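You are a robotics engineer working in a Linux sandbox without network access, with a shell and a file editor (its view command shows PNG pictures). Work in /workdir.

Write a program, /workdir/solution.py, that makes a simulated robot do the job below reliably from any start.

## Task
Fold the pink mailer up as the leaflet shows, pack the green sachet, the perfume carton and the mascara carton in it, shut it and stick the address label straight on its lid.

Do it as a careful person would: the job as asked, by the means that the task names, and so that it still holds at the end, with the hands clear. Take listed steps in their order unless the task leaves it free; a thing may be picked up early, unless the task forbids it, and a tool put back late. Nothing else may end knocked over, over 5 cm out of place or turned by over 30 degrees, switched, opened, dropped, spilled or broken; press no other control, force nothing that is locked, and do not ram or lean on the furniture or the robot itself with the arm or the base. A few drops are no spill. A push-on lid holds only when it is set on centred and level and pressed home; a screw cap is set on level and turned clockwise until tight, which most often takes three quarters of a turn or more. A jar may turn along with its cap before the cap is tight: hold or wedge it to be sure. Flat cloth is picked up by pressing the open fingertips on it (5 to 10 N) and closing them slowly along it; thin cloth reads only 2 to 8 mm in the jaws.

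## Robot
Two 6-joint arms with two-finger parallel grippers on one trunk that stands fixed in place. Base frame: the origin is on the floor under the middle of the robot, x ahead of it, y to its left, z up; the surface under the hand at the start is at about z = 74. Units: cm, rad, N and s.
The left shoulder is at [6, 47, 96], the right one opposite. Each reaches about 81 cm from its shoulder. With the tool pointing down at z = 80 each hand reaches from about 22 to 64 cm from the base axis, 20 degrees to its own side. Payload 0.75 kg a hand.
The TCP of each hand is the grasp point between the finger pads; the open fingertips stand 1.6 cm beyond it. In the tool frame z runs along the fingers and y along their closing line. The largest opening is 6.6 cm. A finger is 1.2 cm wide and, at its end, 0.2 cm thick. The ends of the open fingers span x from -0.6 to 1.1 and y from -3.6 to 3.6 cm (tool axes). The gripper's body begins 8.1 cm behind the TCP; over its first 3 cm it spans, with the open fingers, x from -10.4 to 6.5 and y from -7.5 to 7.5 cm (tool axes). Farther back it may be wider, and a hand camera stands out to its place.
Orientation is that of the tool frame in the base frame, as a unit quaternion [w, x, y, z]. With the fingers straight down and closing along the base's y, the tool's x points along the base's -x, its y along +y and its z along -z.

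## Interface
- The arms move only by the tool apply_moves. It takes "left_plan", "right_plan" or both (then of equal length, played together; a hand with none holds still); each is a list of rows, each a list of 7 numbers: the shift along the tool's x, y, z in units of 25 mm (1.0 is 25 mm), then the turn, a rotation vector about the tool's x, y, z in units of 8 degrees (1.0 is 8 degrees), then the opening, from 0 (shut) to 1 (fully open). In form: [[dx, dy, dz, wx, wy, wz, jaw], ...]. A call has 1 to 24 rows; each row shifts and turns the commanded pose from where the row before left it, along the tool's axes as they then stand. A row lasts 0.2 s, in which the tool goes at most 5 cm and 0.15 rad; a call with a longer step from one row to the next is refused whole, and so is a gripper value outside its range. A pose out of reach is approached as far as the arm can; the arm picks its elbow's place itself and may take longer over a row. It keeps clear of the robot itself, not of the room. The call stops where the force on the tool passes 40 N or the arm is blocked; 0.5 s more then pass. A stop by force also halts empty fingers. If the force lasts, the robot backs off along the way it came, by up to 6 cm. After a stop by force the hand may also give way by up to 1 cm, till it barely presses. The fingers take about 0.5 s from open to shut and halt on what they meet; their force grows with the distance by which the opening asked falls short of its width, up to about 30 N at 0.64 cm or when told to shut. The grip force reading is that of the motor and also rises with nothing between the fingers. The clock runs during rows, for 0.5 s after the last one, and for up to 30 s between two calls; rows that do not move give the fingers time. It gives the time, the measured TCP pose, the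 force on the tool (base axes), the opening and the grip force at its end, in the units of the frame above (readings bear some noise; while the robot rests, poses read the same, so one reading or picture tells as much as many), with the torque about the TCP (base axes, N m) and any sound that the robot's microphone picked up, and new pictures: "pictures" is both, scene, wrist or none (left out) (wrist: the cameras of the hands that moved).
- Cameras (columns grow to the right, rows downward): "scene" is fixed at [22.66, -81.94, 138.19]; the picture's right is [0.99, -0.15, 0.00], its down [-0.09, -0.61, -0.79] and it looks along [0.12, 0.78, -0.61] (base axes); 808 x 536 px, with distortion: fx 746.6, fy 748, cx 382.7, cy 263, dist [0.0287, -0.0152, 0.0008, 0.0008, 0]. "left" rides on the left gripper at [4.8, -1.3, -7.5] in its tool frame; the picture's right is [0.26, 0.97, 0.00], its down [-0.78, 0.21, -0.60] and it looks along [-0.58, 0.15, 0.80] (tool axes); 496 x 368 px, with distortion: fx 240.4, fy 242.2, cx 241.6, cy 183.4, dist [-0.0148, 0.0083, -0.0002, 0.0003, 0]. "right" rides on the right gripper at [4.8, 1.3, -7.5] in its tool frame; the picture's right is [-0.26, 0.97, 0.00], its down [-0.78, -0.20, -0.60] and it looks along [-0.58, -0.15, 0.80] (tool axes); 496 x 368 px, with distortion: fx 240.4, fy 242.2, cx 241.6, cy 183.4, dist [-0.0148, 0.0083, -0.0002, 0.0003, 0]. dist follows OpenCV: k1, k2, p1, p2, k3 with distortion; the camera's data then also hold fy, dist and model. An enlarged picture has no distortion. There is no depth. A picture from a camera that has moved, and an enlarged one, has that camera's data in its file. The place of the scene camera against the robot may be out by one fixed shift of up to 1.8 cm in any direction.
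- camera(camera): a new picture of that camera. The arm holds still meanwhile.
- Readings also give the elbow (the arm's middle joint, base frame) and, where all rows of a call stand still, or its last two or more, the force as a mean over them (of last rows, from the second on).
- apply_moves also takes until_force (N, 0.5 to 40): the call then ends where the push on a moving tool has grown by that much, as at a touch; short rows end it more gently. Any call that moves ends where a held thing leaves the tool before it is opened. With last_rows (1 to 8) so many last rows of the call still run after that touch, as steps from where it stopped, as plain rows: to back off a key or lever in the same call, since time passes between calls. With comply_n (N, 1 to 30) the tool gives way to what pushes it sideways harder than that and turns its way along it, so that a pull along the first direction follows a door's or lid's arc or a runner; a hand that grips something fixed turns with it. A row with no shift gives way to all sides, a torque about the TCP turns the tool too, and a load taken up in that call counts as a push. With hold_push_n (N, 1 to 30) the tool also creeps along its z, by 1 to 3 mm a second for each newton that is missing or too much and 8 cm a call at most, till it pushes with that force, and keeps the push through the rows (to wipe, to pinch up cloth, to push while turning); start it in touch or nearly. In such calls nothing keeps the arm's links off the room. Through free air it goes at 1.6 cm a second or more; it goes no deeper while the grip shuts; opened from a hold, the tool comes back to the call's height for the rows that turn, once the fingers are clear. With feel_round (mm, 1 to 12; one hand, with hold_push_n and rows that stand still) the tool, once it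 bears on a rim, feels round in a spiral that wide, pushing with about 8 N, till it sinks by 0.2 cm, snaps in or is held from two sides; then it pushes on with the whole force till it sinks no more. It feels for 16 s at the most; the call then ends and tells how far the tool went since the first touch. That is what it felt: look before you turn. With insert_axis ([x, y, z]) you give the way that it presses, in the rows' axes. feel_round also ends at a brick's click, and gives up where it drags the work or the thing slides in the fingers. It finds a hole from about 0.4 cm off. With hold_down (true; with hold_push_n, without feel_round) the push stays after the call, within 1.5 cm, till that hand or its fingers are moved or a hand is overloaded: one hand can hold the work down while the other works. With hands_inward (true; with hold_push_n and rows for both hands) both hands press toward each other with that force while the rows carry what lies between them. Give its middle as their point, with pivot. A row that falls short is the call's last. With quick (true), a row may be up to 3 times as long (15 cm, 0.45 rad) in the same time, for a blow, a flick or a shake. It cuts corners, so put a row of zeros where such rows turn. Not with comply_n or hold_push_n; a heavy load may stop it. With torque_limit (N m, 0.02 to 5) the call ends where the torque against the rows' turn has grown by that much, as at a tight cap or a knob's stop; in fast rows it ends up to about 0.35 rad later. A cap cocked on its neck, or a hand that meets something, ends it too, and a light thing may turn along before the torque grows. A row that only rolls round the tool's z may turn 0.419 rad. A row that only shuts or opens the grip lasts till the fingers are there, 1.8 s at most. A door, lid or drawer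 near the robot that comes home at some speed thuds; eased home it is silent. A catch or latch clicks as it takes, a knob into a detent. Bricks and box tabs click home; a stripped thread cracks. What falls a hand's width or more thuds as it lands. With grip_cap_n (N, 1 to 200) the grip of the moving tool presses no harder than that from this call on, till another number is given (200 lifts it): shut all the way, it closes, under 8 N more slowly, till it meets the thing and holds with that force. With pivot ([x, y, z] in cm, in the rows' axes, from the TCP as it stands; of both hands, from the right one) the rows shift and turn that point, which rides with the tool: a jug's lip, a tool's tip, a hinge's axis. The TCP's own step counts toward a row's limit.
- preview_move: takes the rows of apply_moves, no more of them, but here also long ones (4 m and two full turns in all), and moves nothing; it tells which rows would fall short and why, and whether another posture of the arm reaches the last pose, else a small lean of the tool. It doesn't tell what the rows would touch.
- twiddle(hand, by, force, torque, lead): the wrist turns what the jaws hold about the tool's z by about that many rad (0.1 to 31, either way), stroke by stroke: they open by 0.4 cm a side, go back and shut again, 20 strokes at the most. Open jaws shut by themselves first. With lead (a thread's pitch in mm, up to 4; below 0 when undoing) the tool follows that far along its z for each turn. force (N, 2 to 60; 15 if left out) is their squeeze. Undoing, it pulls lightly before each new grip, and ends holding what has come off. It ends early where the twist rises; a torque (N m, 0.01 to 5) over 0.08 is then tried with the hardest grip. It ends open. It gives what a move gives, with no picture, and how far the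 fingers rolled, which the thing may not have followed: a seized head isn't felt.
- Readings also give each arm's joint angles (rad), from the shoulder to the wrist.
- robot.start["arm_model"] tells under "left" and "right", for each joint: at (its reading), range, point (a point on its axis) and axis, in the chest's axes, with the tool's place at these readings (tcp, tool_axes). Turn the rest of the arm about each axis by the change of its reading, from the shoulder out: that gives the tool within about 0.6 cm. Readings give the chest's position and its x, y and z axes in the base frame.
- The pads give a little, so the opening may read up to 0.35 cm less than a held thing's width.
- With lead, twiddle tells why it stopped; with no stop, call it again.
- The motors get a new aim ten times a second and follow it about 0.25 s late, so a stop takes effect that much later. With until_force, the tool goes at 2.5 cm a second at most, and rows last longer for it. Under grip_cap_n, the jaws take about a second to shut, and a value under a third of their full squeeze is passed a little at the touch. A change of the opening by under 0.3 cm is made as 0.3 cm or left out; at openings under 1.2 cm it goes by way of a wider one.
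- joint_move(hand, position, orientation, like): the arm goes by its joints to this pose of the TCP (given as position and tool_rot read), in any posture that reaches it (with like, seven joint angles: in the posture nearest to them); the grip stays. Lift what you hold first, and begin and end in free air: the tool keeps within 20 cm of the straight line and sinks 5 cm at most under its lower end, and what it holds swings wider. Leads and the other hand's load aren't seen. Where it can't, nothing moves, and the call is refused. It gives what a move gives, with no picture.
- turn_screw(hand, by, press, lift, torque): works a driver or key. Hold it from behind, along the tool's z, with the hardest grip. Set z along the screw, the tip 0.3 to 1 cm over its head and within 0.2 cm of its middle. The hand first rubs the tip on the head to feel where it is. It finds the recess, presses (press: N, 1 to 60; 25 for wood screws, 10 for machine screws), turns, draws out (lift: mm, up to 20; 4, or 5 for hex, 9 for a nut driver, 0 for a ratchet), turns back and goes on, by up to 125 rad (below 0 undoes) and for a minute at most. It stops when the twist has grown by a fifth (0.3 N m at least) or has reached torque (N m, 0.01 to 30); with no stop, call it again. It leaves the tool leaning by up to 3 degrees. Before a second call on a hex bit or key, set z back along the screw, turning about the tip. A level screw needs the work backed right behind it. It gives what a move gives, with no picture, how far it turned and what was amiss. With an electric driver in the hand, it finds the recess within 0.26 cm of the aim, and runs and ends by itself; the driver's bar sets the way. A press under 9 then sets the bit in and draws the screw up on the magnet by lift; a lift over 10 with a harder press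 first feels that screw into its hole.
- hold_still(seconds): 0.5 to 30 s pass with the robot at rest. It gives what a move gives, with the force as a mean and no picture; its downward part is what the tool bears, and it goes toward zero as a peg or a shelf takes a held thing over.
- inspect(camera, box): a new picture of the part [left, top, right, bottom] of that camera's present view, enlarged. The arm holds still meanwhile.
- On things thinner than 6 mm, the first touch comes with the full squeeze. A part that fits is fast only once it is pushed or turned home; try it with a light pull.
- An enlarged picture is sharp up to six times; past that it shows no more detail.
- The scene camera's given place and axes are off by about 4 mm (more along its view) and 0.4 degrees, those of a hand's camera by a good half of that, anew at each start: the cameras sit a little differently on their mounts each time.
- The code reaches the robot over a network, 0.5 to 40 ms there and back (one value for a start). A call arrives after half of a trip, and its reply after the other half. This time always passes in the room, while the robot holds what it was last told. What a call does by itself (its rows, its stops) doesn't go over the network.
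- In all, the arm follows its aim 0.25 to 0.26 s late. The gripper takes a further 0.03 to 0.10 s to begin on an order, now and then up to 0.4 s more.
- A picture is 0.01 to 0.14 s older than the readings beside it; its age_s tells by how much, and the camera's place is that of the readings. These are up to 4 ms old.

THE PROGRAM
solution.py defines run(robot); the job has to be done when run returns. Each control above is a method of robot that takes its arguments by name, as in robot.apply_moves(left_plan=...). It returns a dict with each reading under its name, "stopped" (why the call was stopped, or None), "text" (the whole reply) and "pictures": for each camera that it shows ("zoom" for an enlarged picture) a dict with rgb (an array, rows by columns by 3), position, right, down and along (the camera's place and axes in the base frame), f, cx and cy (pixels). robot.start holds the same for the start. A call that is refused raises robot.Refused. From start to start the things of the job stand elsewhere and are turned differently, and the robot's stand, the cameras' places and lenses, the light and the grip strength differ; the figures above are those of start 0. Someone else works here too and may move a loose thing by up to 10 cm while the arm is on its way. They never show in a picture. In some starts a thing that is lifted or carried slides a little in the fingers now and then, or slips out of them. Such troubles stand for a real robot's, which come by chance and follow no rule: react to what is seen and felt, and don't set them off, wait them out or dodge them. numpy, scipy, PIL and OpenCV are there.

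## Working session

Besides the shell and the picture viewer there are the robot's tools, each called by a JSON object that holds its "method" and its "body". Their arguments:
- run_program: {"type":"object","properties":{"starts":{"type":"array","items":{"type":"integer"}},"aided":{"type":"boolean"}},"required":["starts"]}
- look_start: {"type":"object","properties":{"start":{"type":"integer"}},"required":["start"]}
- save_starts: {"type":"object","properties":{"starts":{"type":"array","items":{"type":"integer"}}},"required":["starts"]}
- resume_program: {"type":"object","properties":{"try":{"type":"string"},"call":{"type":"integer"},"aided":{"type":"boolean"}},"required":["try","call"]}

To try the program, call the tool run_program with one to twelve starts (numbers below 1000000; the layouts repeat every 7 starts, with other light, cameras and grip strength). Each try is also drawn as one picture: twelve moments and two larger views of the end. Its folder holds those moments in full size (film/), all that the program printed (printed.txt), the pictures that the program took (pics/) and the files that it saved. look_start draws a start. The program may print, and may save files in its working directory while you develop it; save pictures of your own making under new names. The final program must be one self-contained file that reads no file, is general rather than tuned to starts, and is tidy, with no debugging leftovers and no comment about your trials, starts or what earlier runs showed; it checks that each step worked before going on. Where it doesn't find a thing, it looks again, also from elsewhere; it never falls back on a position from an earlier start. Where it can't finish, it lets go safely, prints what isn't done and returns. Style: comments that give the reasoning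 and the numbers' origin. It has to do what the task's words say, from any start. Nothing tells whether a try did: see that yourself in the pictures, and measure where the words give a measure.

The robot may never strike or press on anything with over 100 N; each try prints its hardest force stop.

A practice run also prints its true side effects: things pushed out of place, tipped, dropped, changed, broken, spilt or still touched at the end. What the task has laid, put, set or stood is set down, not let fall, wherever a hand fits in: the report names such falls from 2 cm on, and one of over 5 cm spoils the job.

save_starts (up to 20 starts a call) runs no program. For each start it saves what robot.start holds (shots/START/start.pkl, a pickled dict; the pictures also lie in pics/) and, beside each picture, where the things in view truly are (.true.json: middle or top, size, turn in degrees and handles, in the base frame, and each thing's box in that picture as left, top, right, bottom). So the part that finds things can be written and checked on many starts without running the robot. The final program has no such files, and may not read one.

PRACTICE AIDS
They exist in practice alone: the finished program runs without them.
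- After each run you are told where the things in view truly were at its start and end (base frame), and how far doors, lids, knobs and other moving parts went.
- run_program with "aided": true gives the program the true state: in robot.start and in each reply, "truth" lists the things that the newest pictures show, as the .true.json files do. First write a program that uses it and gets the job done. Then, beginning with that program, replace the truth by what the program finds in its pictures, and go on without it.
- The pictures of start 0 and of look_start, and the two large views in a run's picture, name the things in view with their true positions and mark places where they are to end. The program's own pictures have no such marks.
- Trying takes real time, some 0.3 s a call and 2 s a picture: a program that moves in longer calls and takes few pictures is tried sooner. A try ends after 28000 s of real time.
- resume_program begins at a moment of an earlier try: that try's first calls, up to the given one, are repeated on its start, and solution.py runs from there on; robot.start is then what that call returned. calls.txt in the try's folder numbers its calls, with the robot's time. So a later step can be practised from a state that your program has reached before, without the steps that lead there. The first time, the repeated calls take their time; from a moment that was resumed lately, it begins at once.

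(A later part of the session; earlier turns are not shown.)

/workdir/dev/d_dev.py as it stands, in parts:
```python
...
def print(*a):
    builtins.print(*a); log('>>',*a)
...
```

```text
truly, parts that move: pink mailer left outer wall turns from 90 (shut) to 0 (open) degrees: -0 at the start, -0.1 to 90.4 on the way, 89.6 at the end; pink mailer back wall turns from 90 (shut) to 0 (open) degrees: -0 at the start, -0 to 128.2 on the way, 90.9 at the end; pink mailer left back ear turns from 90 (shut) to 0 (open) degrees: 0 at the start, -26 to 155 on the way, 89.5 at the end; pink mailer front wall turns from 90 (shut) to 0 (open) degrees: 0 at the start, 0 to 147.1 on the way, 89.4 at the end; pink mailer left wall top turns from 90 (shut) to 0 (open) degrees: 0 at the start, -4.4 to 94.6 on the way, 83.5 at the end; pink mailer left front ear turns from 90 (shut) to 0 (open) degrees: -0 at the start, -27.9 to 158.8 on the way, 89.5 at the end; pink mailer left inner wall turns from 90 (shut) to 0 (open) degrees: 0 at the start, -0.2 to 110.8 on the way, 95.8 at the end; pink mailer right inner wall turns from 90 (shut) to 0 (open) degrees: 0 at the start, -0.1 to 108.6 on the way, 99 at the end
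done: find the blank
done: raise the front and back walls
done: fold the ears in
done: lock the right side wall
done: lock the left side wall
done: pack the green sachet
done: pack the perfume carton
done: pack the mascara carton
done: shut the mailer
the label lies at u, v = -0.0, -1.4 cm on the lid, turned by 1 degrees
done: stick the label on

start 404: the program ran to its end; ended at 718 s after 256 calls; force stops 0; side effects: none; picture: runs/084_start404/film.png
truly, at the start (base frame, cm): pink mailer middle [36.6, 3.9, 74.1], turned -123.0 degrees; green sachet middle [45.9, -33.4, 78.4], turned -95.0 degrees; pink mailer inside top [36.9, 3.7, 74.3], turned -123.0 degrees; perfume carton middle [38.5, -32.7, 77.2], turned -92.0 degrees; mascara carton middle [31.0, -32.0, 77.2], turned -86.0 degrees; address label middle [43.8, 37.4, 81.5], turned -104.0 degrees; pink mailer front wall middle [29.2, 8.6, 74.1], turned to 0.0 degrees (shut 90.0, open 0.0); sample block middle [38.0, -32.7, 75.2], turned -95.0 degrees; pink mailer left outer wall middle [43.3, 14.4, 74.1], turned to -0.0 degrees (shut 90.0, open 0.0); pink mailer back wall middle [44.0, -0.9, 74.1], turned to -0.0 degrees (shut 90.0, open 0.0); pink mailer left front ear middle [35.5, 18.2, 74.1], turned to -0.0 degrees (shut 90.0, open 0.0); pink mailer right front ear middle [23.1, -1.2, 74.1], turned to -0.0 degrees (shut 90.0, open 0.0); pink mailer right outer wall middle [29.9, -6.7, 74.1], turned to -0.0 degrees (shut 90.0, open 0.0); pink mailer left wall top middle [45.2, 17.3, 74.1], turned to 0.0 degrees (shut 90.0, open 0.0); pink mailer left back ear middle [50.1, 8.9, 74.1], turned to 0.0 degrees (shut 90.0, open 0.0); pink mailer right back ear middle [37.7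, -10.5, 74.1], turned to 0.0 degrees (shut 90.0, open 0.0)
truly, at the end (base frame, cm): address label middle [37.0, 2.3, 80.4], turned -106.0 degrees; pink mailer left wall top middle [39.6, 12.2, 80.5], turned to 83.0 degrees (shut 90.0, open 0.0); pink mailer right wall top middle [34.5, -5.1, 80.5], turned to 80.4 degrees (shut 90.0, open 0.0); label feeder middle [47.7, 36.4, 77.7], turned -104.0 degrees; pink mailer left outer wall middle [39.7, 12.6, 77.3], turned to 89.6 degrees (shut 90.0, open 0.0); pink mailer left inner wall middle [39.5, 11.9, 77.4], turned to 96.3 degrees (shut 90.0, open 0.0); pink mailer left lid wing middle [39.3, 10.9, 78.0], turned to 102.6 degrees (shut 90.0, open 0.0); pink mailer right outer wall middle [34.4, -5.4, 77.3], turned to 89.6 degrees (shut 90.0, open 0.0); pink mailer right inner wall middle [34.6, -4.7, 77.5], turned to 98.9 degrees (shut 90.0, open 0.0); pink mailer right lid wing middle [35.0, -3.8, 78.0], turned to 103.1 degrees (shut 90.0, open 0.0); sample block middle [37.8, -32.7, 75.2], turned -95.0 degrees; pink mailer lid middle [37.1, 3.6, 80.2], turned to 91.5 degrees (shut 90.0, open 0.0); pink mailer front wall middle [31.6, 5.2, 77.3], turned to 89.4 degrees (shut 90.0, open 0.0); pink mailer tuck flap middle [31.9, 5.1, 77.2], turned to 88.1 degrees (shut 90.0, open 0.0); pink mailer back wall middle [42.4, 2.0, 77.3], turned to 90.9 degrees (shut 90.0, open 0.0)
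truly, parts that move: pink mailer front wall turns from 90 (shut) to 0 (open) degrees: 0 at the start, 0 to 145.9 on the way, 89.4 at the end; pink mailer left outer wall turns from 90 (shut) to 0 (open) degrees: -0 at the start, -0.1 to 90.4 on the way, 89.6 at the end; pink mailer back wall turns from 90 (shut) to 0 (open) degrees: -0 at the start, -0.1 to 129.8 on the way, 90.9 at the end; pink mailer left front ear turns from 90 (shut) to 0 (open) degrees: -0 at the start, -26 to 158.6 on the way, 89.5 at the end; pink mailer right front ear turns from 90 (shut) to 0 (open) degrees: -0 at the start, -26 to 154.3 on the way, 89.5 at the end; pink mailer right outer wall turns from 90 (shut) to 0 (open) degrees: -0 at the start, -0.1 to 90.5 on the way, 89.6 at the end; pink mailer left wall top turns from 90 (shut) to 0 (open) degrees: 0 at the start, -1.1 to 91.5 on the way, 83 at the end; pink mailer left back ear turns from 90 (shut) to 0 (open) degrees: 0 at the start, -26.7 to 152.1 on the way, 89.5 at the end
done: find the blank
done: raise the front and back walls
done: fold the ears in
done: lock the right side wall
done: lock the left side wall
done: pack the green sachet
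done: pack the perfume carton
done: pack the mascara carton
done: shut the mailer
the label lies at u, v = 0.3, -1.2 cm on the lid, turned by 1 degrees
done: stick the label on

start 405: the program ran to its end; ended at 705 s after 251 calls; force stops 0; side effects: none; picture: runs/084_start405/film.png
truly, at the start (base frame, cm): pink mailer middle [35.6, 2.8, 74.1], turned -103.0 degrees; green sachet middle [46.9, -32.9, 78.4], turned -79.0 degrees; pink mailer inside top [36.0, 2.7, 74.3], turned -103.0 degrees; perfume carton middle [39.6, -34.4, 77.2], turned -76.0 degrees; mascara carton middle [32.2, -35.8, 77.2], turned -70.0 degrees; address label middle [35.5, 40.6, 81.5], turned -120.0 degrees; sample block middle [39.1, -34.5, 75.2], turned -79.0 degrees; pink mailer left front ear middle [29.7, 16.0, 74.1], turned to -0.0 degrees (shut 90.0, open 0.0); pink mailer left outer wall middle [38.3, 15.0, 74.1], turned to -0.0 degrees (shut 90.0, open 0.0); pink mailer front wall middle [27.0, 4.8, 74.1], turned to 0.0 degrees (shut 90.0, open 0.0); pink mailer left wall top middle [39.1, 18.4, 74.1], turned to 0.0 degrees (shut 90.0, open 0.0); pink mailer left inner wall middle [39.9, 21.8, 74.1], turned to 0.0 degrees (shut 90.0, open 0.0); pink mailer left back ear middle [46.6, 12.1, 74.1], turned to 0.0 degrees (shut 90.0, open 0.0); pink mailer right inner wall middle [31.2, -16.1, 74.1], turned to 0.0 degrees (shut 90.0, open 0.0); pink mailer back wall middle [44.2, 0.9, 74.1], turned to -0.0 degrees (shut 90.0, open 0.0); pink mailer right back ear middle [41.5, -10.3, 74.1], turned to 0.0 degrees (shut 90.0, open 0.0)
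truly, at the end (base frame, cm): address label middle [36.9, 2.2, 80.4], turned -105.0 degrees; pink mailer left wall top middle [39.3, 12.6, 80.5], turned to 83.1 degrees (shut 90.0, open 0.0); pink mailer right wall top middle [34.1, -4.7, 80.5], turned to 82.7 degrees (shut 90.0, open 0.0); label feeder middle [39.0, 38.6, 77.7], turned -120.0 degrees; pink mailer left outer wall middle [39.4, 12.9, 77.3], turned to 89.6 degrees (shut 90.0, open 0.0); pink mailer left inner wall middle [39.2, 12.2, 77.4], turned to 96.2 degrees (shut 90.0, open 0.0); pink mailer left lid wing middle [39.1, 11.3, 78.0], turned to 102.6 degrees (shut 90.0, open 0.0); pink mailer right outer wall middle [34.0, -5.0, 77.3], turned to 89.6 degrees (shut 90.0, open 0.0); pink mailer right inner wall middle [34.2, -4.3, 77.4], turned to 96.6 degrees (shut 90.0, open 0.0); pink mailer right lid wing middle [34.6, -3.4, 78.0], turned to 103.1 degrees (shut 90.0, open 0.0); pink mailer lid middle [36.8, 3.9, 80.2], turned to 91.5 degrees (shut 90.0, open 0.0); sample block middle [38.9, -34.5, 75.2], turned -79.0 degrees; pink mailer front wall middle [31.3, 5.6, 77.3], turned to 89.4 degrees (shut 90.0, open 0.0); pink mailer back wall middle [42.1, 2.3, 77.3], turned to 90.9 degrees (shut 90.0, open 0.0)
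truly, parts that move: pink mailer left front ear turns from 90 (shut) to 0 (open) degrees: -0 at the start, -21 to 162.8 on the way, 89.5 at the end; pink mailer left outer wall turns from 90 (shut) to 0 (open) degrees: -0 at the start, -0.1 to 90.4 on the way, 89.6 at the end; pink mailer front wall turns from 90 (shut) to 0 (open) degrees: 0 at the start, 0 to 144.1 on the way, 89.4 at the end; pink mailer left wall top turns from 90 (shut) to 0 (open) degrees: 0 at the start, 0 to 95.8 on the way, 83.1 at the end; pink mailer left inner wall turns from 90 (shut) to 0 (open) degrees: 0 at the start, -0.1 to 109.9 on the way, 96.2 at the end; pink mailer left back ear turns from 90 (shut) to 0 (open) degrees: 0 at the start, -26.2 to 154.3 on the way, 89.5 at the end; pink mailer right inner wall turns from 90 (shut) to 0 (open) degrees: 0 at the start, -0.1 to 106.3 on the way, 96.6 at the end; pink mailer back wall turns from 90 (shut) to 0 (open) degrees: -0 at the start, -0.1 to 130.9 on the way, 90.9 at the end
done: find the blank
done: raise the front and back walls
done: fold the ears in
done: lock the right side wall
done: lock the left side wall
done: pack the green sachet
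done: pack the perfume carton
done: pack the mascara carton
done: shut the mailer
the label lies at u, v = 0.6, -1.5 cm on the lid, turned by 1 degrees
done: stick the label on

start 406: the program ran to its end; ended at 717 s after 254 calls; force stops 0; side effects: none; picture: runs/084_start406/film.png
truly, at the start (base frame, cm): pink mailer middle [34.6, -5.7, 74.1], turned -59.0 degrees; green sachet middle [45.7, -35.1, 78.4], turned -89.0 degrees; pink mailer inside top [35.0, -5.5, 74.3], turned -59.0 degrees; perfume carton middle [38.2, -35.3, 77.2], turned -86.0 degrees; mascara carton middle [30.7, -35.4, 77.2], turned -80.0 degrees; address label middle [35.7, 37.3, 81.5], turned -73.0 degrees; sample block middle [37.7, -35.3, 75.2], turned -89.0 degrees; pink mailer right inner wall middle [44.6, -22.3, 74.1], turned to 0.0 degrees (shut 90.0, open 0.0); pink mailer right wall top middle [42.9, -19.4, 74.1], turned to 0.0 degrees (shut 90.0, open 0.0); pink mailer left outer wall middle [28.2, 5.1, 74.1], turned to -0.0 degrees (shut 90.0, open 0.0); pink mailer left wall top middle [26.4, 8.0, 74.1], turned to 0.0 degrees (shut 90.0, open 0.0); pink mailer right outer wall middle [41.1, -16.4, 74.1], turned to -0.0 degrees (shut 90.0, open 0.0); pink mailer right front ear middle [33.1, -20.0, 74.1], turned to -0.0 degrees (shut 90.0, open 0.0); pink mailer left front ear middle [21.3, -0.3, 74.1], turned to -0.0 degrees (shut 90.0, open 0.0); pink mailer left inner wall middle [24.7, 11.0, 74.1], turned to 0.0 degrees (shut 90.0, open 0.0); pink mailer left back ear middle [36.2, 8.6, 74.1], turned to 0.0 degrees (shut 90.0, open 0.0)
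truly, at the end (base frame, cm): address label middle [36.9, 1.8, 80.4], turned -105.0 degrees; pink mailer left wall top middle [39.2, 11.8, 80.5], turned to 83.5 degrees (shut 90.0, open 0.0); pink mailer right wall top middle [34.4, -5.6, 80.5], turned to 80.0 degrees (shut 90.0, open 0.0); pink mailer left outer wall middle [39.3, 12.1, 77.3], turned to 89.6 degrees (shut 90.0, open 0.0); label feeder middle [39.6, 38.5, 77.7], turned -73.0 degrees; pink mailer left inner wall middle [39.1, 11.4, 77.4], turned to 95.9 degrees (shut 90.0, open 0.0); pink mailer left lid wing middle [39.0, 10.4, 78.0], turned to 102.8 degrees (shut 90.0, open 0.0); pink mailer right outer wall middle [34.3, -5.9, 77.3], turned to 89.6 degrees (shut 90.0, open 0.0); pink mailer right inner wall middle [34.5, -5.2, 77.5], turned to 99.2 degrees (shut 90.0, open 0.0); pink mailer right lid wing middle [34.8, -4.3, 78.0], turned to 103.1 degrees (shut 90.0, open 0.0); pink mailer lid middle [36.9, 3.1, 80.2], turned to 91.5 degrees (shut 90.0, open 0.0); sample block middle [37.4, -35.3, 75.2], turned -89.0 degrees; pink mailer front wall middle [31.3, 4.6, 77.3], turned to 89.4 degrees (shut 90.0, open 0.0); pink mailer tuck flap middle [31.6, 4.5, 77.2], turned to 88.1 degrees (shut 90.0, open 0.0); pink mailer back wall middle [42.2, 1.6, 77.3], turned to 90.9 degrees (shut 90.0, open 0.0); mailer leaflet middle [78.8, 6.8, 87.3], turned -80.0 degrees
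truly, parts that move: pink mailer right inner wall turns from 90 (shut) to 0 (open) degrees: 0 at the start, -0.1 to 110.6 on the way, 99.2 at the end; pink mailer right wall top turns from 90 (shut) to 0 (open) degrees: 0 at the start, 0 to 91.3 on the way, 80 at the end; pink mailer left outer wall turns from 90 (shut) to 0 (open) degrees: -0 at the start, -0.1 to 90.4 on the way, 89.6 at the end; pink mailer left wall top turns from 90 (shut) to 0 (open) degrees: 0 at the start, 0 to 97.4 on the way, 83.5 at the end; pink mailer right outer wall turns from 90 (shut) to 0 (open) degrees: -0 at the start, -0.2 to 90.6 on the way, 89.6 at the end; pink mailer right front ear turns from 90 (shut) to 0 (open) degrees: -0 at the start, -24.5 to 155.8 on the way, 89.5 at the end; pink mailer left front ear turns from 90 (shut) to 0 (open) degrees: -0 at the start, -24.5 to 157.4 on the way, 89.5 at the end; pink mailer left inner wall turns from 90 (shut) to 0 (open) degrees: 0 at the start, -0.2 to 111.6 on the way, 95.9 at the end
done: find the blank
done: raise the front and back walls
done: fold the ears in
done: lock the right side wall
done: lock the left side wall
done: pack the green sachet
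done: pack the perfume carton
done: pack the mascara carton
done: shut the mailer
the label lies at u, v = 0.4, -1.2 cm on the lid, turned by -0 degrees
done: stick the label on

start 407: the program ran to its end; ended at 721 s after 257 calls; force stops 1, the hardest at 40 N; side effects: none; picture: runs/084_start407/film.png
truly, at the start (base frame, cm): pink mailer middle [35.0, -4.4, 74.1], turned -60.0 degrees; green sachet middle [48.2, -32.6, 78.4], turned -91.0 degrees; pink mailer inside top [35.4, -4.2, 74.3], turned -60.0 degrees; perfume carton middle [40.7, -32.4, 77.2], turned -89.0 degrees; mascara carton middle [33.2, -32.3, 77.2], turned -83.0 degrees; address label middle [39.2, 38.8, 81.5], turned -110.0 degrees; pink mailer left outer wall middle [28.8, 6.4, 74.1], turned to -0.0 degrees (shut 90.0, open 0.0); pink mailer left front ear middle [21.8, 1.3, 74.1], turned to -0.0 degrees (shut 90.0, open 0.0); pink mailer left wall top middle [27.1, 9.5, 74.1], turned to 0.0 degrees (shut 90.0, open 0.0); pink mailer front wall middle [27.4, -8.8, 74.1], turned to 0.0 degrees (shut 90.0, open 0.0); pink mailer left inner wall middle [25.4, 12.4, 74.1], turned to 0.0 degrees (shut 90.0, open 0.0); sample block middle [40.2, -32.4, 75.2], turned -91.0 degrees; pink mailer left back ear middle [36.9, 9.9, 74.1], turned to 0.0 degrees (shut 90.0, open 0.0); pink mailer back wall middle [42.7, 0.0, 74.1], turned to -0.0 degrees (shut 90.0, open 0.0); pink mailer right front ear middle [33.2, -18.7, 74.1], turned to -0.0 degrees (shut 90.0, open 0.0); pink mailer right inner wall middle [44.7, -21.3, 74.1], turned to 0.0 degrees (shut 90.0, open 0.0)
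truly, at the end (base frame, cm): address label middle [36.1, 2.4, 80.4], turned -106.0 degrees; pink mailer left wall top middle [38.8, 12.4, 80.5], turned to 81.2 degrees (shut 90.0, open 0.0); label feeder middle [43.0, 37.4, 77.7], turned -110.0 degrees; pink mailer right wall top middle [33.6, -4.9, 80.5], turned to 83.1 degrees (shut 90.0, open 0.0); pink mailer left outer wall middle [38.9, 12.7, 77.3], turned to 89.6 degrees (shut 90.0, open 0.0); pink mailer left inner wall middle [38.7, 12.0, 77.5], turned to 98.1 degrees (shut 90.0, open 0.0); pink mailer left lid wing middle [38.5, 11.1, 78.0], turned to 102.8 degrees (shut 90.0, open 0.0); pink mailer right outer wall middle [33.5, -5.2, 77.3], turned to 89.6 degrees (shut 90.0, open 0.0); pink mailer right inner wall middle [33.7, -4.5, 77.4], turned to 96.2 degrees (shut 90.0, open 0.0); pink mailer right lid wing middle [34.1, -3.7, 78.0], turned to 103.1 degrees (shut 90.0, open 0.0); pink mailer lid middle [36.2, 3.7, 80.2], turned to 91.5 degrees (shut 90.0, open 0.0); sample block middle [40.1, -32.4, 75.2], turned -91.0 degrees; pink mailer front wall middle [30.8, 5.4, 77.3], turned to 89.4 degrees (shut 90.0, open 0.0); pink mailer tuck flap middle [31.0, 5.3, 77.2], turned to 88.1 degrees (shut 90.0, open 0.0); pink mailer back wall middle [41.6, 2.1, 77.3], turned to 90.9 degrees (shut 90.0, open 0.0)
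truly, parts that move: pink mailer left outer wall turns from 90 (shut) to 0 (open) degrees: -0 at the start, -0 to 90.4 on the way, 89.6 at the end; pink mailer left front ear turns from 90 (shut) to 0 (open) degrees: -0 at the start, -25.7 to 159.3 on the way, 89.5 at the end; pink mailer left wall top turns from 90 (shut) to 0 (open) degrees: 0 at the start, -1.7 to 90.5 on the way, 81.2 at the end; pink mailer front wall turns from 90 (shut) to 0 (open) degrees: 0 at the start, 0 to 145.8 on the way, 89.4 at the end; pink mailer left inner wall turns from 90 (shut) to 0 (open) degrees: 0 at the start, -0.2 to 111.2 on the way, 98.1 at the end; pink mailer left back ear turns from 90 (shut) to 0 (open) degrees: 0 at the start, -27.8 to 154.4 on the way, 89.5 at the end; pink mailer back wall turns from 90 (shut) to 0 (open) degrees: -0 at the start, -0.1 to 148.3 on the way, 90.9 at the end; pink mailer right front ear turns from 90 (shut) to 0 (open) degrees: -0 at the start, -25.7 to 162.1 on the way, 89.5 at the end
done: find the blank
prying the front panel again: stopped in row 5 (right hand): the force on the tool passed its limit at 40 N (the readings are from after the stop); the commanded pose is now the measured one
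done: raise the front and back walls
done: fold the ears in
done: lock the right side wall
done: lock the left side wall
done: pack the green sachet
done: pack the perfume carton
done: pack the mascara carton
done: shut the mailer
the label lies at u, v = 0.4, -1.3 cm on the lid, turned by 0 degrees
done: stick the label on

start 408: the program ran to its end; ended at 713 s after 252 calls; force stops 1, the hardest at 40 N; side effects: none; picture: runs/084_start408/film.png
truly, at the start (base frame, cm): pink mailer middle [37.0, -1.5, 74.1], turned -85.0 degrees; green sachet middle [46.6, -34.2, 78.4], turned -90.0 degrees; pink mailer inside top [37.4, -1.5, 74.3], turned -85.0 degrees; perfume carton middle [39.1, -34.2, 77.2], turned -87.0 degrees; mascara carton middle [31.6, -34.2, 77.2], turned -81.0 degrees; address label middle [38.8, 37.5, 81.5], turned -105.0 degrees; pink mailer left outer wall middle [35.8, 10.9, 74.1], turned to -0.0 degrees (shut 90.0, open 0.0); pink mailer left wall top middle [35.5, 14.4, 74.1], turned to 0.0 degrees (shut 90.0, open 0.0); sample block middle [38.6, -34.2, 75.2], turned -90.0 degrees; pink mailer left front ear middle [27.3, 9.2, 74.1], turned to -0.0 degrees (shut 90.0, open 0.0); pink mailer right inner wall middle [38.7, -20.9, 74.1], turned to 0.0 degrees (shut 90.0, open 0.0); pink mailer left inner wall middle [35.2, 17.8, 74.1], turned to 0.0 degrees (shut 90.0, open 0.0); pink mailer left back ear middle [44.6, 10.7, 74.1], turned to 0.0 degrees (shut 90.0, open 0.0); pink mailer right wall top middle [38.4, -17.4, 74.1], turned to 0.0 degrees (shut 90.0, open 0.0); pink mailer front wall middle [28.2, -2.3, 74.1], turned to 0.0 degrees (shut 90.0, open 0.0); pink mailer right outer wall middle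 [38.1, -14.0, 74.1], turned to -0.0 degrees (shut 90.0, open 0.0)
truly, at the end (base frame, cm): address label middle [36.6, 2.2, 80.4], turned -105.0 degrees; pink mailer left wall top middle [38.7, 12.3, 80.5], turned to 81.9 degrees (shut 90.0, open 0.0); label feeder middle [42.7, 36.4, 77.7], turned -105.0 degrees; pink mailer right wall top middle [33.7, -5.0, 80.5], turned to 81.9 degrees (shut 90.0, open 0.0); pink mailer left outer wall middle [38.8, 12.6, 77.3], turned to 89.6 degrees (shut 90.0, open 0.0); pink mailer left inner wall middle [38.6, 11.9, 77.4], turned to 97.4 degrees (shut 90.0, open 0.0); pink mailer left lid wing middle [38.5, 11.0, 78.0], turned to 102.9 degrees (shut 90.0, open 0.0); pink mailer right outer wall middle [33.6, -5.3, 77.3], turned to 89.6 degrees (shut 90.0, open 0.0); pink mailer right inner wall middle [33.8, -4.6, 77.4], turned to 97.4 degrees (shut 90.0, open 0.0); pink mailer right lid wing middle [34.2, -3.7, 78.0], turned to 103.1 degrees (shut 90.0, open 0.0); pink mailer lid middle [36.3, 3.6, 80.2], turned to 91.5 degrees (shut 90.0, open 0.0); sample block middle [38.4, -34.2, 75.2], turned -90.0 degrees; pink mailer front wall middle [30.8, 5.2, 77.3], turned to 89.4 degrees (shut 90.0, open 0.0); pink mailer tuck flap middle [31.0, 5.2, 77.2], turned to 88.1 degrees (shut 90.0, open 0.0); pink mailer back wall middle [41.6, 2.1, 77.3], turned to 90.9 degrees (shut 90.0, open 0.0); mailer leaflet middle [78.4, 11.8, 87.3], turned -94.0 degrees
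truly, parts that move: pink mailer left outer wall turns from 90 (shut) to 0 (open) degrees: -0 at the start, -0.1 to 90.5 on the way, 89.6 at the end; pink mailer left wall top turns from 90 (shut) to 0 (open) degrees: 0 at the start, 0 to 99.1 on the way, 81.9 at the end; pink mailer left front ear turns from 90 (shut) to 0 (open) degrees: -0 at the start, -27.9 to 160.5 on the way, 89.5 at the end; pink mailer right inner wall turns from 90 (shut) to 0 (open) degrees: 0 at the start, -0.1 to 111.3 on the way, 97.4 at the end; pink mailer left inner wall turns from 90 (shut) to 0 (open) degrees: 0 at the start, -0.1 to 110.2 on the way, 97.4 at the end; pink mailer left back ear turns from 90 (shut) to 0 (open) degrees: 0 at the start, -24.5 to 156.7 on the way, 89.5 at the end; pink mailer right wall top turns from 90 (shut) to 0 (open) degrees: 0 at the start, -0.8 to 94.2 on the way, 81.9 at the end; pink mailer front wall turns from 90 (shut) to 0 (open) degrees: 0 at the start, 0 to 147 on the way, 89.4 at the end
done: find the blank
trouble with creasing the front wall: stopped in row 2 (right hand): the force on the tool passed its limit at 40 N (the readings are from after the stop); the commanded pose is now the measured one
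done: raise the front and back walls
done: fold the ears in
done: lock the right side wall
done: lock the left side wall
done: pack the green sachet
done: pack the perfume carton
done: pack the mascara carton
done: shut the mailer
the label lies at u, v = 0.6, -1.2 cm on the lid, turned by 0 degrees
done: stick the label on

start 409: the program ran to its end; ended at 728 s after 262 calls; force stops 0; side effects: none; picture: runs/084_start409/film.png
truly, at the start (base frame, cm): pink mailer middle [35.9, -0.2, 74.1], turned -84.0 degrees; green sachet middle [50.6, -35.1, 78.4], turned -103.0 degrees; pink mailer inside top [36.3, -0.2, 74.3], turned -84.0 degrees; perfume carton middle [43.3, -33.5, 77.2], turned -100.0 degrees; mascara carton middle [36.0, -31.8, 77.2], turned -94.0 degrees; address label middle [39.7, 38.1, 81.5], turned -116.0 degrees; pink mailer left outer wall middle [34.7, 12.2, 74.1], turned to -0.0 degrees (shut 90.0, open 0.0); pink mailer left front ear middle [26.1, 10.4, 74.1], turned to -0.0 degrees (shut 90.0, open 0.0); pink mailer front wall middle [27.2, -1.1, 74.1], turned to 0.0 degrees (shut 90.0, open 0.0); pink mailer left wall top middle [34.3, 15.7, 74.1], turned to 0.0 degrees (shut 90.0, open 0.0); pink mailer left back ear middle [43.4, 12.1, 74.1], turned to 0.0 degrees (shut 90.0, open 0.0); pink mailer back wall middle [44.7, 0.7, 74.1], turned to -0.0 degrees (shut 90.0, open 0.0); pink mailer left inner wall middle [34.0, 19.1, 74.1], turned to 0.0 degrees (shut 90.0, open 0.0); pink mailer right outer wall middle [37.1, -12.6, 74.1], turned to -0.0 degrees (shut 90.0, open 0.0); pink mailer left lid wing middle [52.3, 12.0, 74.1], turned to 0.0 degrees (shut 90.0, open 0.0); pink mailer lid middle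 [53.3, 1.5, 74.1], turned to -0.0 degrees (shut 90.0, open 0.0)
truly, at the end (base frame, cm): address label middle [36.4, 2.1, 80.4], turned -103.0 degrees; pink mailer left wall top middle [38.5, 12.2, 80.5], turned to 82.4 degrees (shut 90.0, open 0.0); label feeder middle [43.4, 36.2, 77.7], turned -116.0 degrees; pink mailer right wall top middle [33.9, -5.2, 80.5], turned to 80.9 degrees (shut 90.0, open 0.0); pink mailer left outer wall middle [38.6, 12.5, 77.3], turned to 89.6 degrees (shut 90.0, open 0.0); pink mailer left inner wall middle [38.4, 11.8, 77.4], turned to 96.9 degrees (shut 90.0, open 0.0); pink mailer left lid wing middle [38.3, 10.9, 78.0], turned to 102.8 degrees (shut 90.0, open 0.0); pink mailer right outer wall middle [33.8, -5.6, 77.3], turned to 89.6 degrees (shut 90.0, open 0.0); pink mailer right inner wall middle [34.0, -4.9, 77.5], turned to 98.4 degrees (shut 90.0, open 0.0); pink mailer right lid wing middle [34.3, -4.0, 78.0], turned to 103.1 degrees (shut 90.0, open 0.0); pink mailer lid middle [36.2, 3.5, 80.2], turned to 91.5 degrees (shut 90.0, open 0.0); sample block middle [42.6, -33.3, 75.2], turned -103.0 degrees; pink mailer front wall middle [30.7, 4.9, 77.3], turned to 89.4 degrees (shut 90.0, open 0.0); pink mailer back wall middle [41.6, 2.0, 77.3], turned to 90.9 degrees (shut 90.0, open 0.0)
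truly, parts that move: pink mailer left outer wall turns from 90 (shut) to 0 (open) degrees: -0 at the start, -0.1 to 90.4 on the way, 89.6 at the end; pink mailer left front ear turns from 90 (shut) to 0 (open) degrees: -0 at the start, -11.9 to 155.9 on the way, 89.5 at the end; pink mailer front wall turns from 90 (shut) to 0 (open) degrees: 0 at the start, 0 to 147.1 on the way, 89.4 at the end; pink mailer left wall top turns from 90 (shut) to 0 (open) degrees: 0 at the start, -0.1 to 93.9 on the way, 82.4 at the end; pink mailer left back ear turns from 90 (shut) to 0 (open) degrees: 0 at the start, -27.8 to 152.9 on the way, 89.5 at the end; pink mailer back wall turns from 90 (shut) to 0 (open) degrees: -0 at the start, -0 to 106.2 on the way, 90.9 at the end; pink mailer left inner wall turns from 90 (shut) to 0 (open) degrees: 0 at the start, -0.1 to 110.4 on the way, 96.9 at the end; pink mailer right outer wall turns from 90 (shut) to 0 (open) degrees: -0 at the start, -0 to 90.5 on the way, 89.6 at the end
done: find the blank
done: raise the front and back walls
done: fold the ears in
done: lock the right side wall
done: lock the left side wall
done: pack the green sachet
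done: pack the perfume carton
done: pack the mascara carton
done: shut the mailer
the label lies at u, v = 0.5, -1.2 cm on the lid, turned by 0 degrees
done: stick the label on

start 410: the program ran to its end; ended at 718 s after 255 calls; force stops 0; side effects: none; picture: runs/084_start410/film.png
truly, at the start (base frame, cm): pink mailer middle [35.2, 2.4, 74.1], turned -67.0 degrees; green sachet middle [48.5, -32.4, 78.4], turned -75.0 degrees; pink mailer inside top [35.6, 2.5, 74.3], turned -67.0 degrees; perfume carton middle [41.2, -34.3, 77.2], turned -73.0 degrees; mascara carton middle [34.0, -36.2, 77.2], turned -67.0 degrees; address label middle [34.3, 39.5, 81.5], turned -99.0 degrees; pink mailer back wall middle [43.3, 5.9, 74.1], turned to -0.0 degrees (shut 90.0, open 0.0); pink mailer front wall middle [27.2, -1.1, 74.1], turned to 0.0 degrees (shut 90.0, open 0.0); pink mailer left outer wall middle [30.3, 13.8, 74.1], turned to -0.0 degrees (shut 90.0, open 0.0); pink mailer left back ear middle [38.6, 16.4, 74.1], turned to 0.0 degrees (shut 90.0, open 0.0); pink mailer left front ear middle [22.7, 9.5, 74.1], turned to -0.0 degrees (shut 90.0, open 0.0); pink mailer left wall top middle [28.9, 17.0, 74.1], turned to 0.0 degrees (shut 90.0, open 0.0); pink mailer right outer wall middle [40.2, -9.1, 74.1], turned to -0.0 degrees (shut 90.0, open 0.0); pink mailer right back ear middle [47.8, -4.7, 74.1], turned to 0.0 degrees (shut 90.0, open 0.0); pink mailer right front ear middle [31.9, -11.6, 74.1], turned to -0.0 degrees (shut 90.0, open 0.0); pink mailer lid middle [51.2, 9.3, 74.1], turned to -0.0 degrees (shut 90.0, open 0.0)
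truly, at the end (base frame, cm): address label middle [36.2, 1.5, 80.4], turned -101.0 degrees; pink mailer left wall top middle [37.5, 11.8, 80.5], turned to 83.2 degrees (shut 90.0, open 0.0); pink mailer right wall top middle [33.9, -5.9, 80.5], turned to 81.3 degrees (shut 90.0, open 0.0); pink mailer left outer wall middle [37.6, 12.1, 77.3], turned to 89.6 degrees (shut 90.0, open 0.0); label feeder middle [38.3, 38.9, 77.7], turned -99.0 degrees; pink mailer left inner wall middle [37.4, 11.4, 77.4], turned to 96.1 degrees (shut 90.0, open 0.0); pink mailer left lid wing middle [37.3, 10.5, 78.0], turned to 102.8 degrees (shut 90.0, open 0.0); pink mailer right outer wall middle [33.8, -6.2, 77.3], turned to 89.6 degrees (shut 90.0, open 0.0); pink mailer right inner wall middle [34.0, -5.5, 77.5], turned to 97.9 degrees (shut 90.0, open 0.0); pink mailer right lid wing middle [34.3, -4.6, 78.0], turned to 103.1 degrees (shut 90.0, open 0.0); pink mailer lid middle [35.7, 2.9, 80.2], turned to 91.5 degrees (shut 90.0, open 0.0); sample block middle [40.6, -34.5, 75.2], turned -76.0 degrees; pink mailer front wall middle [30.1, 4.1, 77.3], turned to 89.4 degrees (shut 90.0, open 0.0); pink mailer tuck flap middle [30.4, 4.0, 77.2], turned to 88.1 degrees (shut 90.0, open 0.0); pink mailer back wall middle [41.2, 1.8, 77.3], turned to 91.0 degrees (shut 90.0, open 0.0)
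truly, parts that move: pink mailer back wall turns from 90 (shut) to 0 (open) degrees: -0 at the start, -0 to 138.8 on the way, 91 at the end; pink mailer front wall turns from 90 (shut) to 0 (open) degrees: 0 at the start, 0 to 147.7 on the way, 89.4 at the end; pink mailer left outer wall turns from 90 (shut) to 0 (open) degrees: -0 at the start, -0.1 to 90.4 on the way, 89.6 at the end; pink mailer left back ear turns from 90 (shut) to 0 (open) degrees: 0 at the start, -25.9 to 157.5 on the way, 89.5 at the end; pink mailer left front ear turns from 90 (shut) to 0 (open) degrees: -0 at the start, -30.5 to 157.1 on the way, 89.5 at the end; pink mailer left wall top turns from 90 (shut) to 0 (open) degrees: 0 at the start, -0.1 to 91.3 on the way, 83.2 at the end; pink mailer right outer wall turns from 90 (shut) to 0 (open) degrees: -0 at the start, -0.1 to 90.6 on the way, 89.6 at the end; pink mailer right back ear turns from 90 (shut) to 0 (open) degrees: 0 at the start, -10.1 to 159.8 on the way, 89.5 at the end
done: find the blank
done: raise the front and back walls
done: fold the ears in
done: lock the right side wall
done: lock the left side wall
done: pack the green sachet
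done: pack the perfume carton
done: pack the mascara carton
done: shut the mailer
the label lies at u, v = 0.6, -1.4 cm on the lid, turned by 0 degrees
done: stick the label on
```

```bash
cd /workdir && cmp solution.py dev/final_084.py && echo same && wc -l solution.py && python -c "import ast;ast.parse(open('solution.py').read());print('ok')" && ls runs | tail -12 && ls runs/084_start407 && grep -n "open(\|np.load\|pickle\|imread\|imwrite\|truth" solution.py | head
```

```text
same
2207 solution.py
ok
082_start221
083_start220
084_start401
084_start402
084_start403
084_start404
084_start405
084_start406
084_start407
084_start408
084_start409
084_start410
calls.txt
film
film.png
pics
printed.txt
solution.py
```

View /workdir/runs/084_start407/film.png

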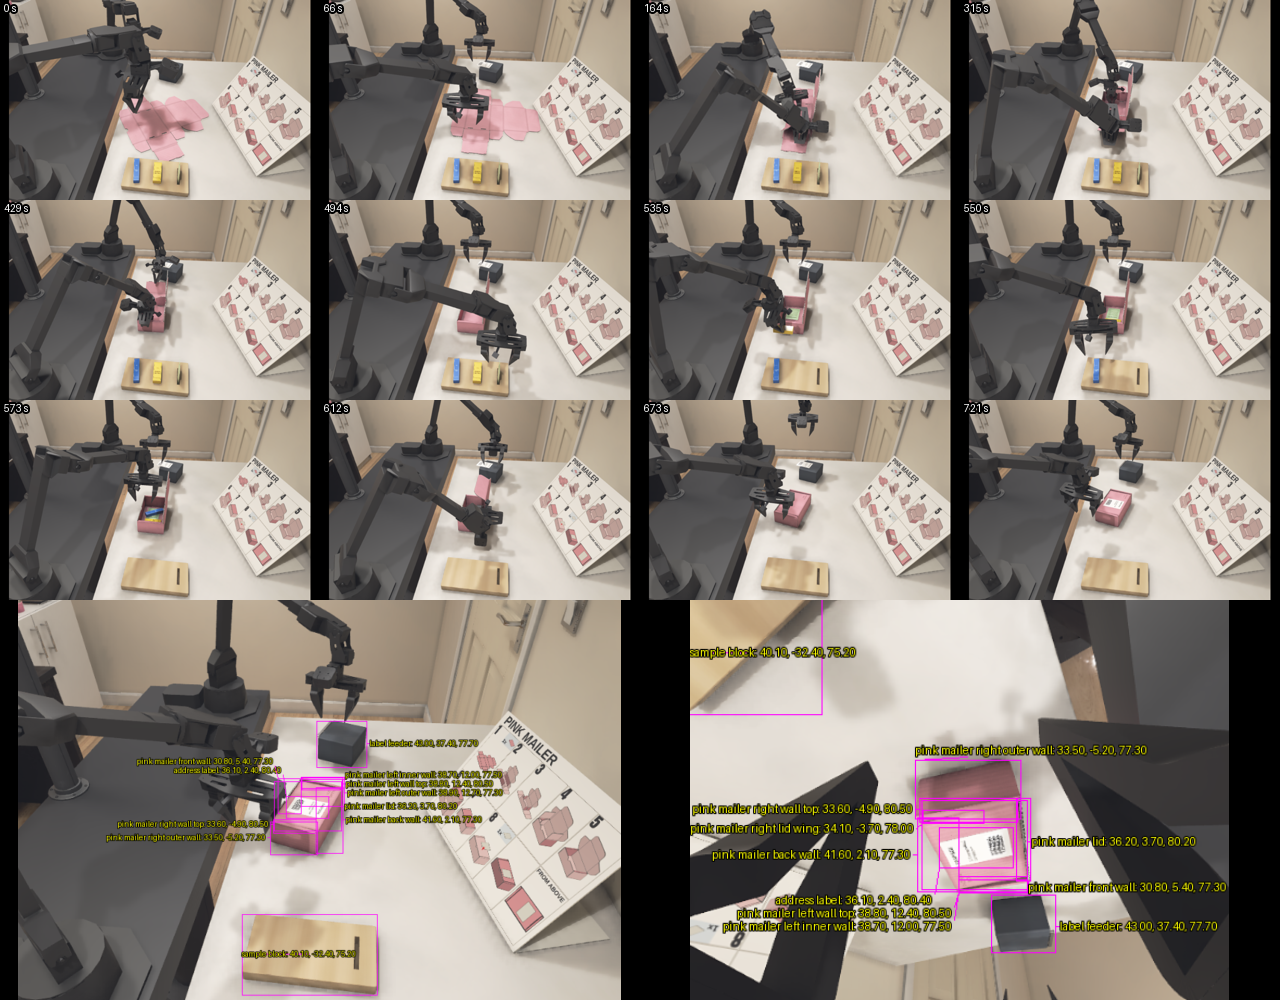

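```bash
cd /workdir && for s in 401 402 403 404 405 406 407 408 409 410; do cmp -s solution.py runs/084_start$s/solution.py && echo "== $s (same file)" || echo "== $s (DIFFERENT)"; cat runs/084_start$s/printed.txt | cut -c1-200 | tail -22; done; echo; grep -n -i "trial\|earlier run\|start [0-9]\|run 0\|debug\|TODO" solution.py | head
```

```text
== 401 (same file)
done: find the blank
done: raise the front and back walls
done: fold the ears in
done: lock the right side wall
done: lock the left side wall
done: pack the green sachet
done: pack the perfume carton
done: pack the mascara carton
done: shut the mailer
the label lies at u, v = -0.0, -1.4 cm on the lid, turned by 1 degrees
done: stick the label on
== 402 (same file)
done: find the blank
done: raise the front and back walls
done: fold the ears in
done: lock the right side wall
done: lock the left side wall
done: pack the green sachet
done: pack the perfume carton
done: pack the mascara carton
done: shut the mailer
the label lies at u, v = 0.3, -1.6 cm on the lid, turned by 0 degrees
done: stick the label on
== 403 (same file)
done: find the blank
done: raise the front and back walls
done: fold the ears in
done: lock the right side wall
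done: lock the left side wall
done: pack the green sachet
done: pack the perfume carton
done: pack the mascara carton
done: shut the mailer
the label lies at u, v = -0.0, -1.4 cm on the lid, turned by 1 degrees
done: stick the label on
== 404 (same file)
done: find the blank
done: raise the front and back walls
done: fold the ears in
done: lock the right side wall
done: lock the left side wall
done: pack the green sachet
done: pack the perfume carton
done: pack the mascara carton
done: shut the mailer
the label lies at u, v = 0.3, -1.2 cm on the lid, turned by 1 degrees
done: stick the label on
== 405 (same file)
done: find the blank
done: raise the front and back walls
done: fold the ears in
done: lock the right side wall
done: lock the left side wall
done: pack the green sachet
done: pack the perfume carton
done: pack the mascara carton
done: shut the mailer
the label lies at u, v = 0.6, -1.5 cm on the lid, turned by 1 degrees
done: stick the label on
== 406 (same file)
done: find the blank
done: raise the front and back walls
done: fold the ears in
done: lock the right side wall
done: lock the left side wall
done: pack the green sachet
done: pack the perfume carton
done: pack the mascara carton
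done: shut the mailer
the label lies at u, v = 0.4, -1.2 cm on the lid, turned by -0 degrees
done: stick the label on
== 407 (same file)
done: find the blank
prying the front panel again: stopped in row 5 (right hand): the force on the tool passed its limit at 40 N (the readings are from after the stop); the commanded pose is now the measured one
done: raise the front and back walls
done: fold the ears in
done: lock the right side wall
done: lock the left side wall
done: pack the green sachet
done: pack the perfume carton
done: pack the mascara carton
done: shut the mailer
the label lies at u, v = 0.4, -1.3 cm on the lid, turned by 0 degrees
done: stick the label on
== 408 (same file)
done: find the blank
trouble with creasing the front wall: stopped in row 2 (right hand): the force on the tool passed its limit at 40 N (the readings are from after the stop); the commanded pose is now the measured one
done: raise the front and back walls
done: fold the ears in
done: lock the right side wall
done: lock the left side wall
done: pack the green sachet
done: pack the perfume carton
done: pack the mascara carton
done: shut the mailer
the label lies at u, v = 0.6, -1.2 cm on the lid, turned by 0 degrees
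done: stick the label on
== 409 (same file)
done: find the blank
done: raise the front and back walls
done: fold the ears in
done: lock the right side wall
done: lock the left side wall
done: pack the green sachet
done: pack the perfume carton
done: pack the mascara carton
done: shut the mailer
the label lies at u, v = 0.5, -1.2 cm on the lid, turned by 0 degrees
done: stick the label on
== 410 (same file)
done: find the blank
done: raise the front and back walls
done: fold the ears in
done: lock the right side wall
done: lock the left side wall
done: pack the green sachet
done: pack the perfume carton
done: pack the mascara carton
done: shut the mailer
the label lies at u, v = 0.6, -1.4 cm on the lid, turned by 0 degrees
done: stick the label on

945:        todo = [dict(zip(HANDS, goals)) for goals in zip(*(self.rows[hand] for hand in HANDS))]
947:        while todo:
949:            for goals in todo:
956:            if pictures and len(done) == len(todo):
979:            todo = todo[len(done):]
```

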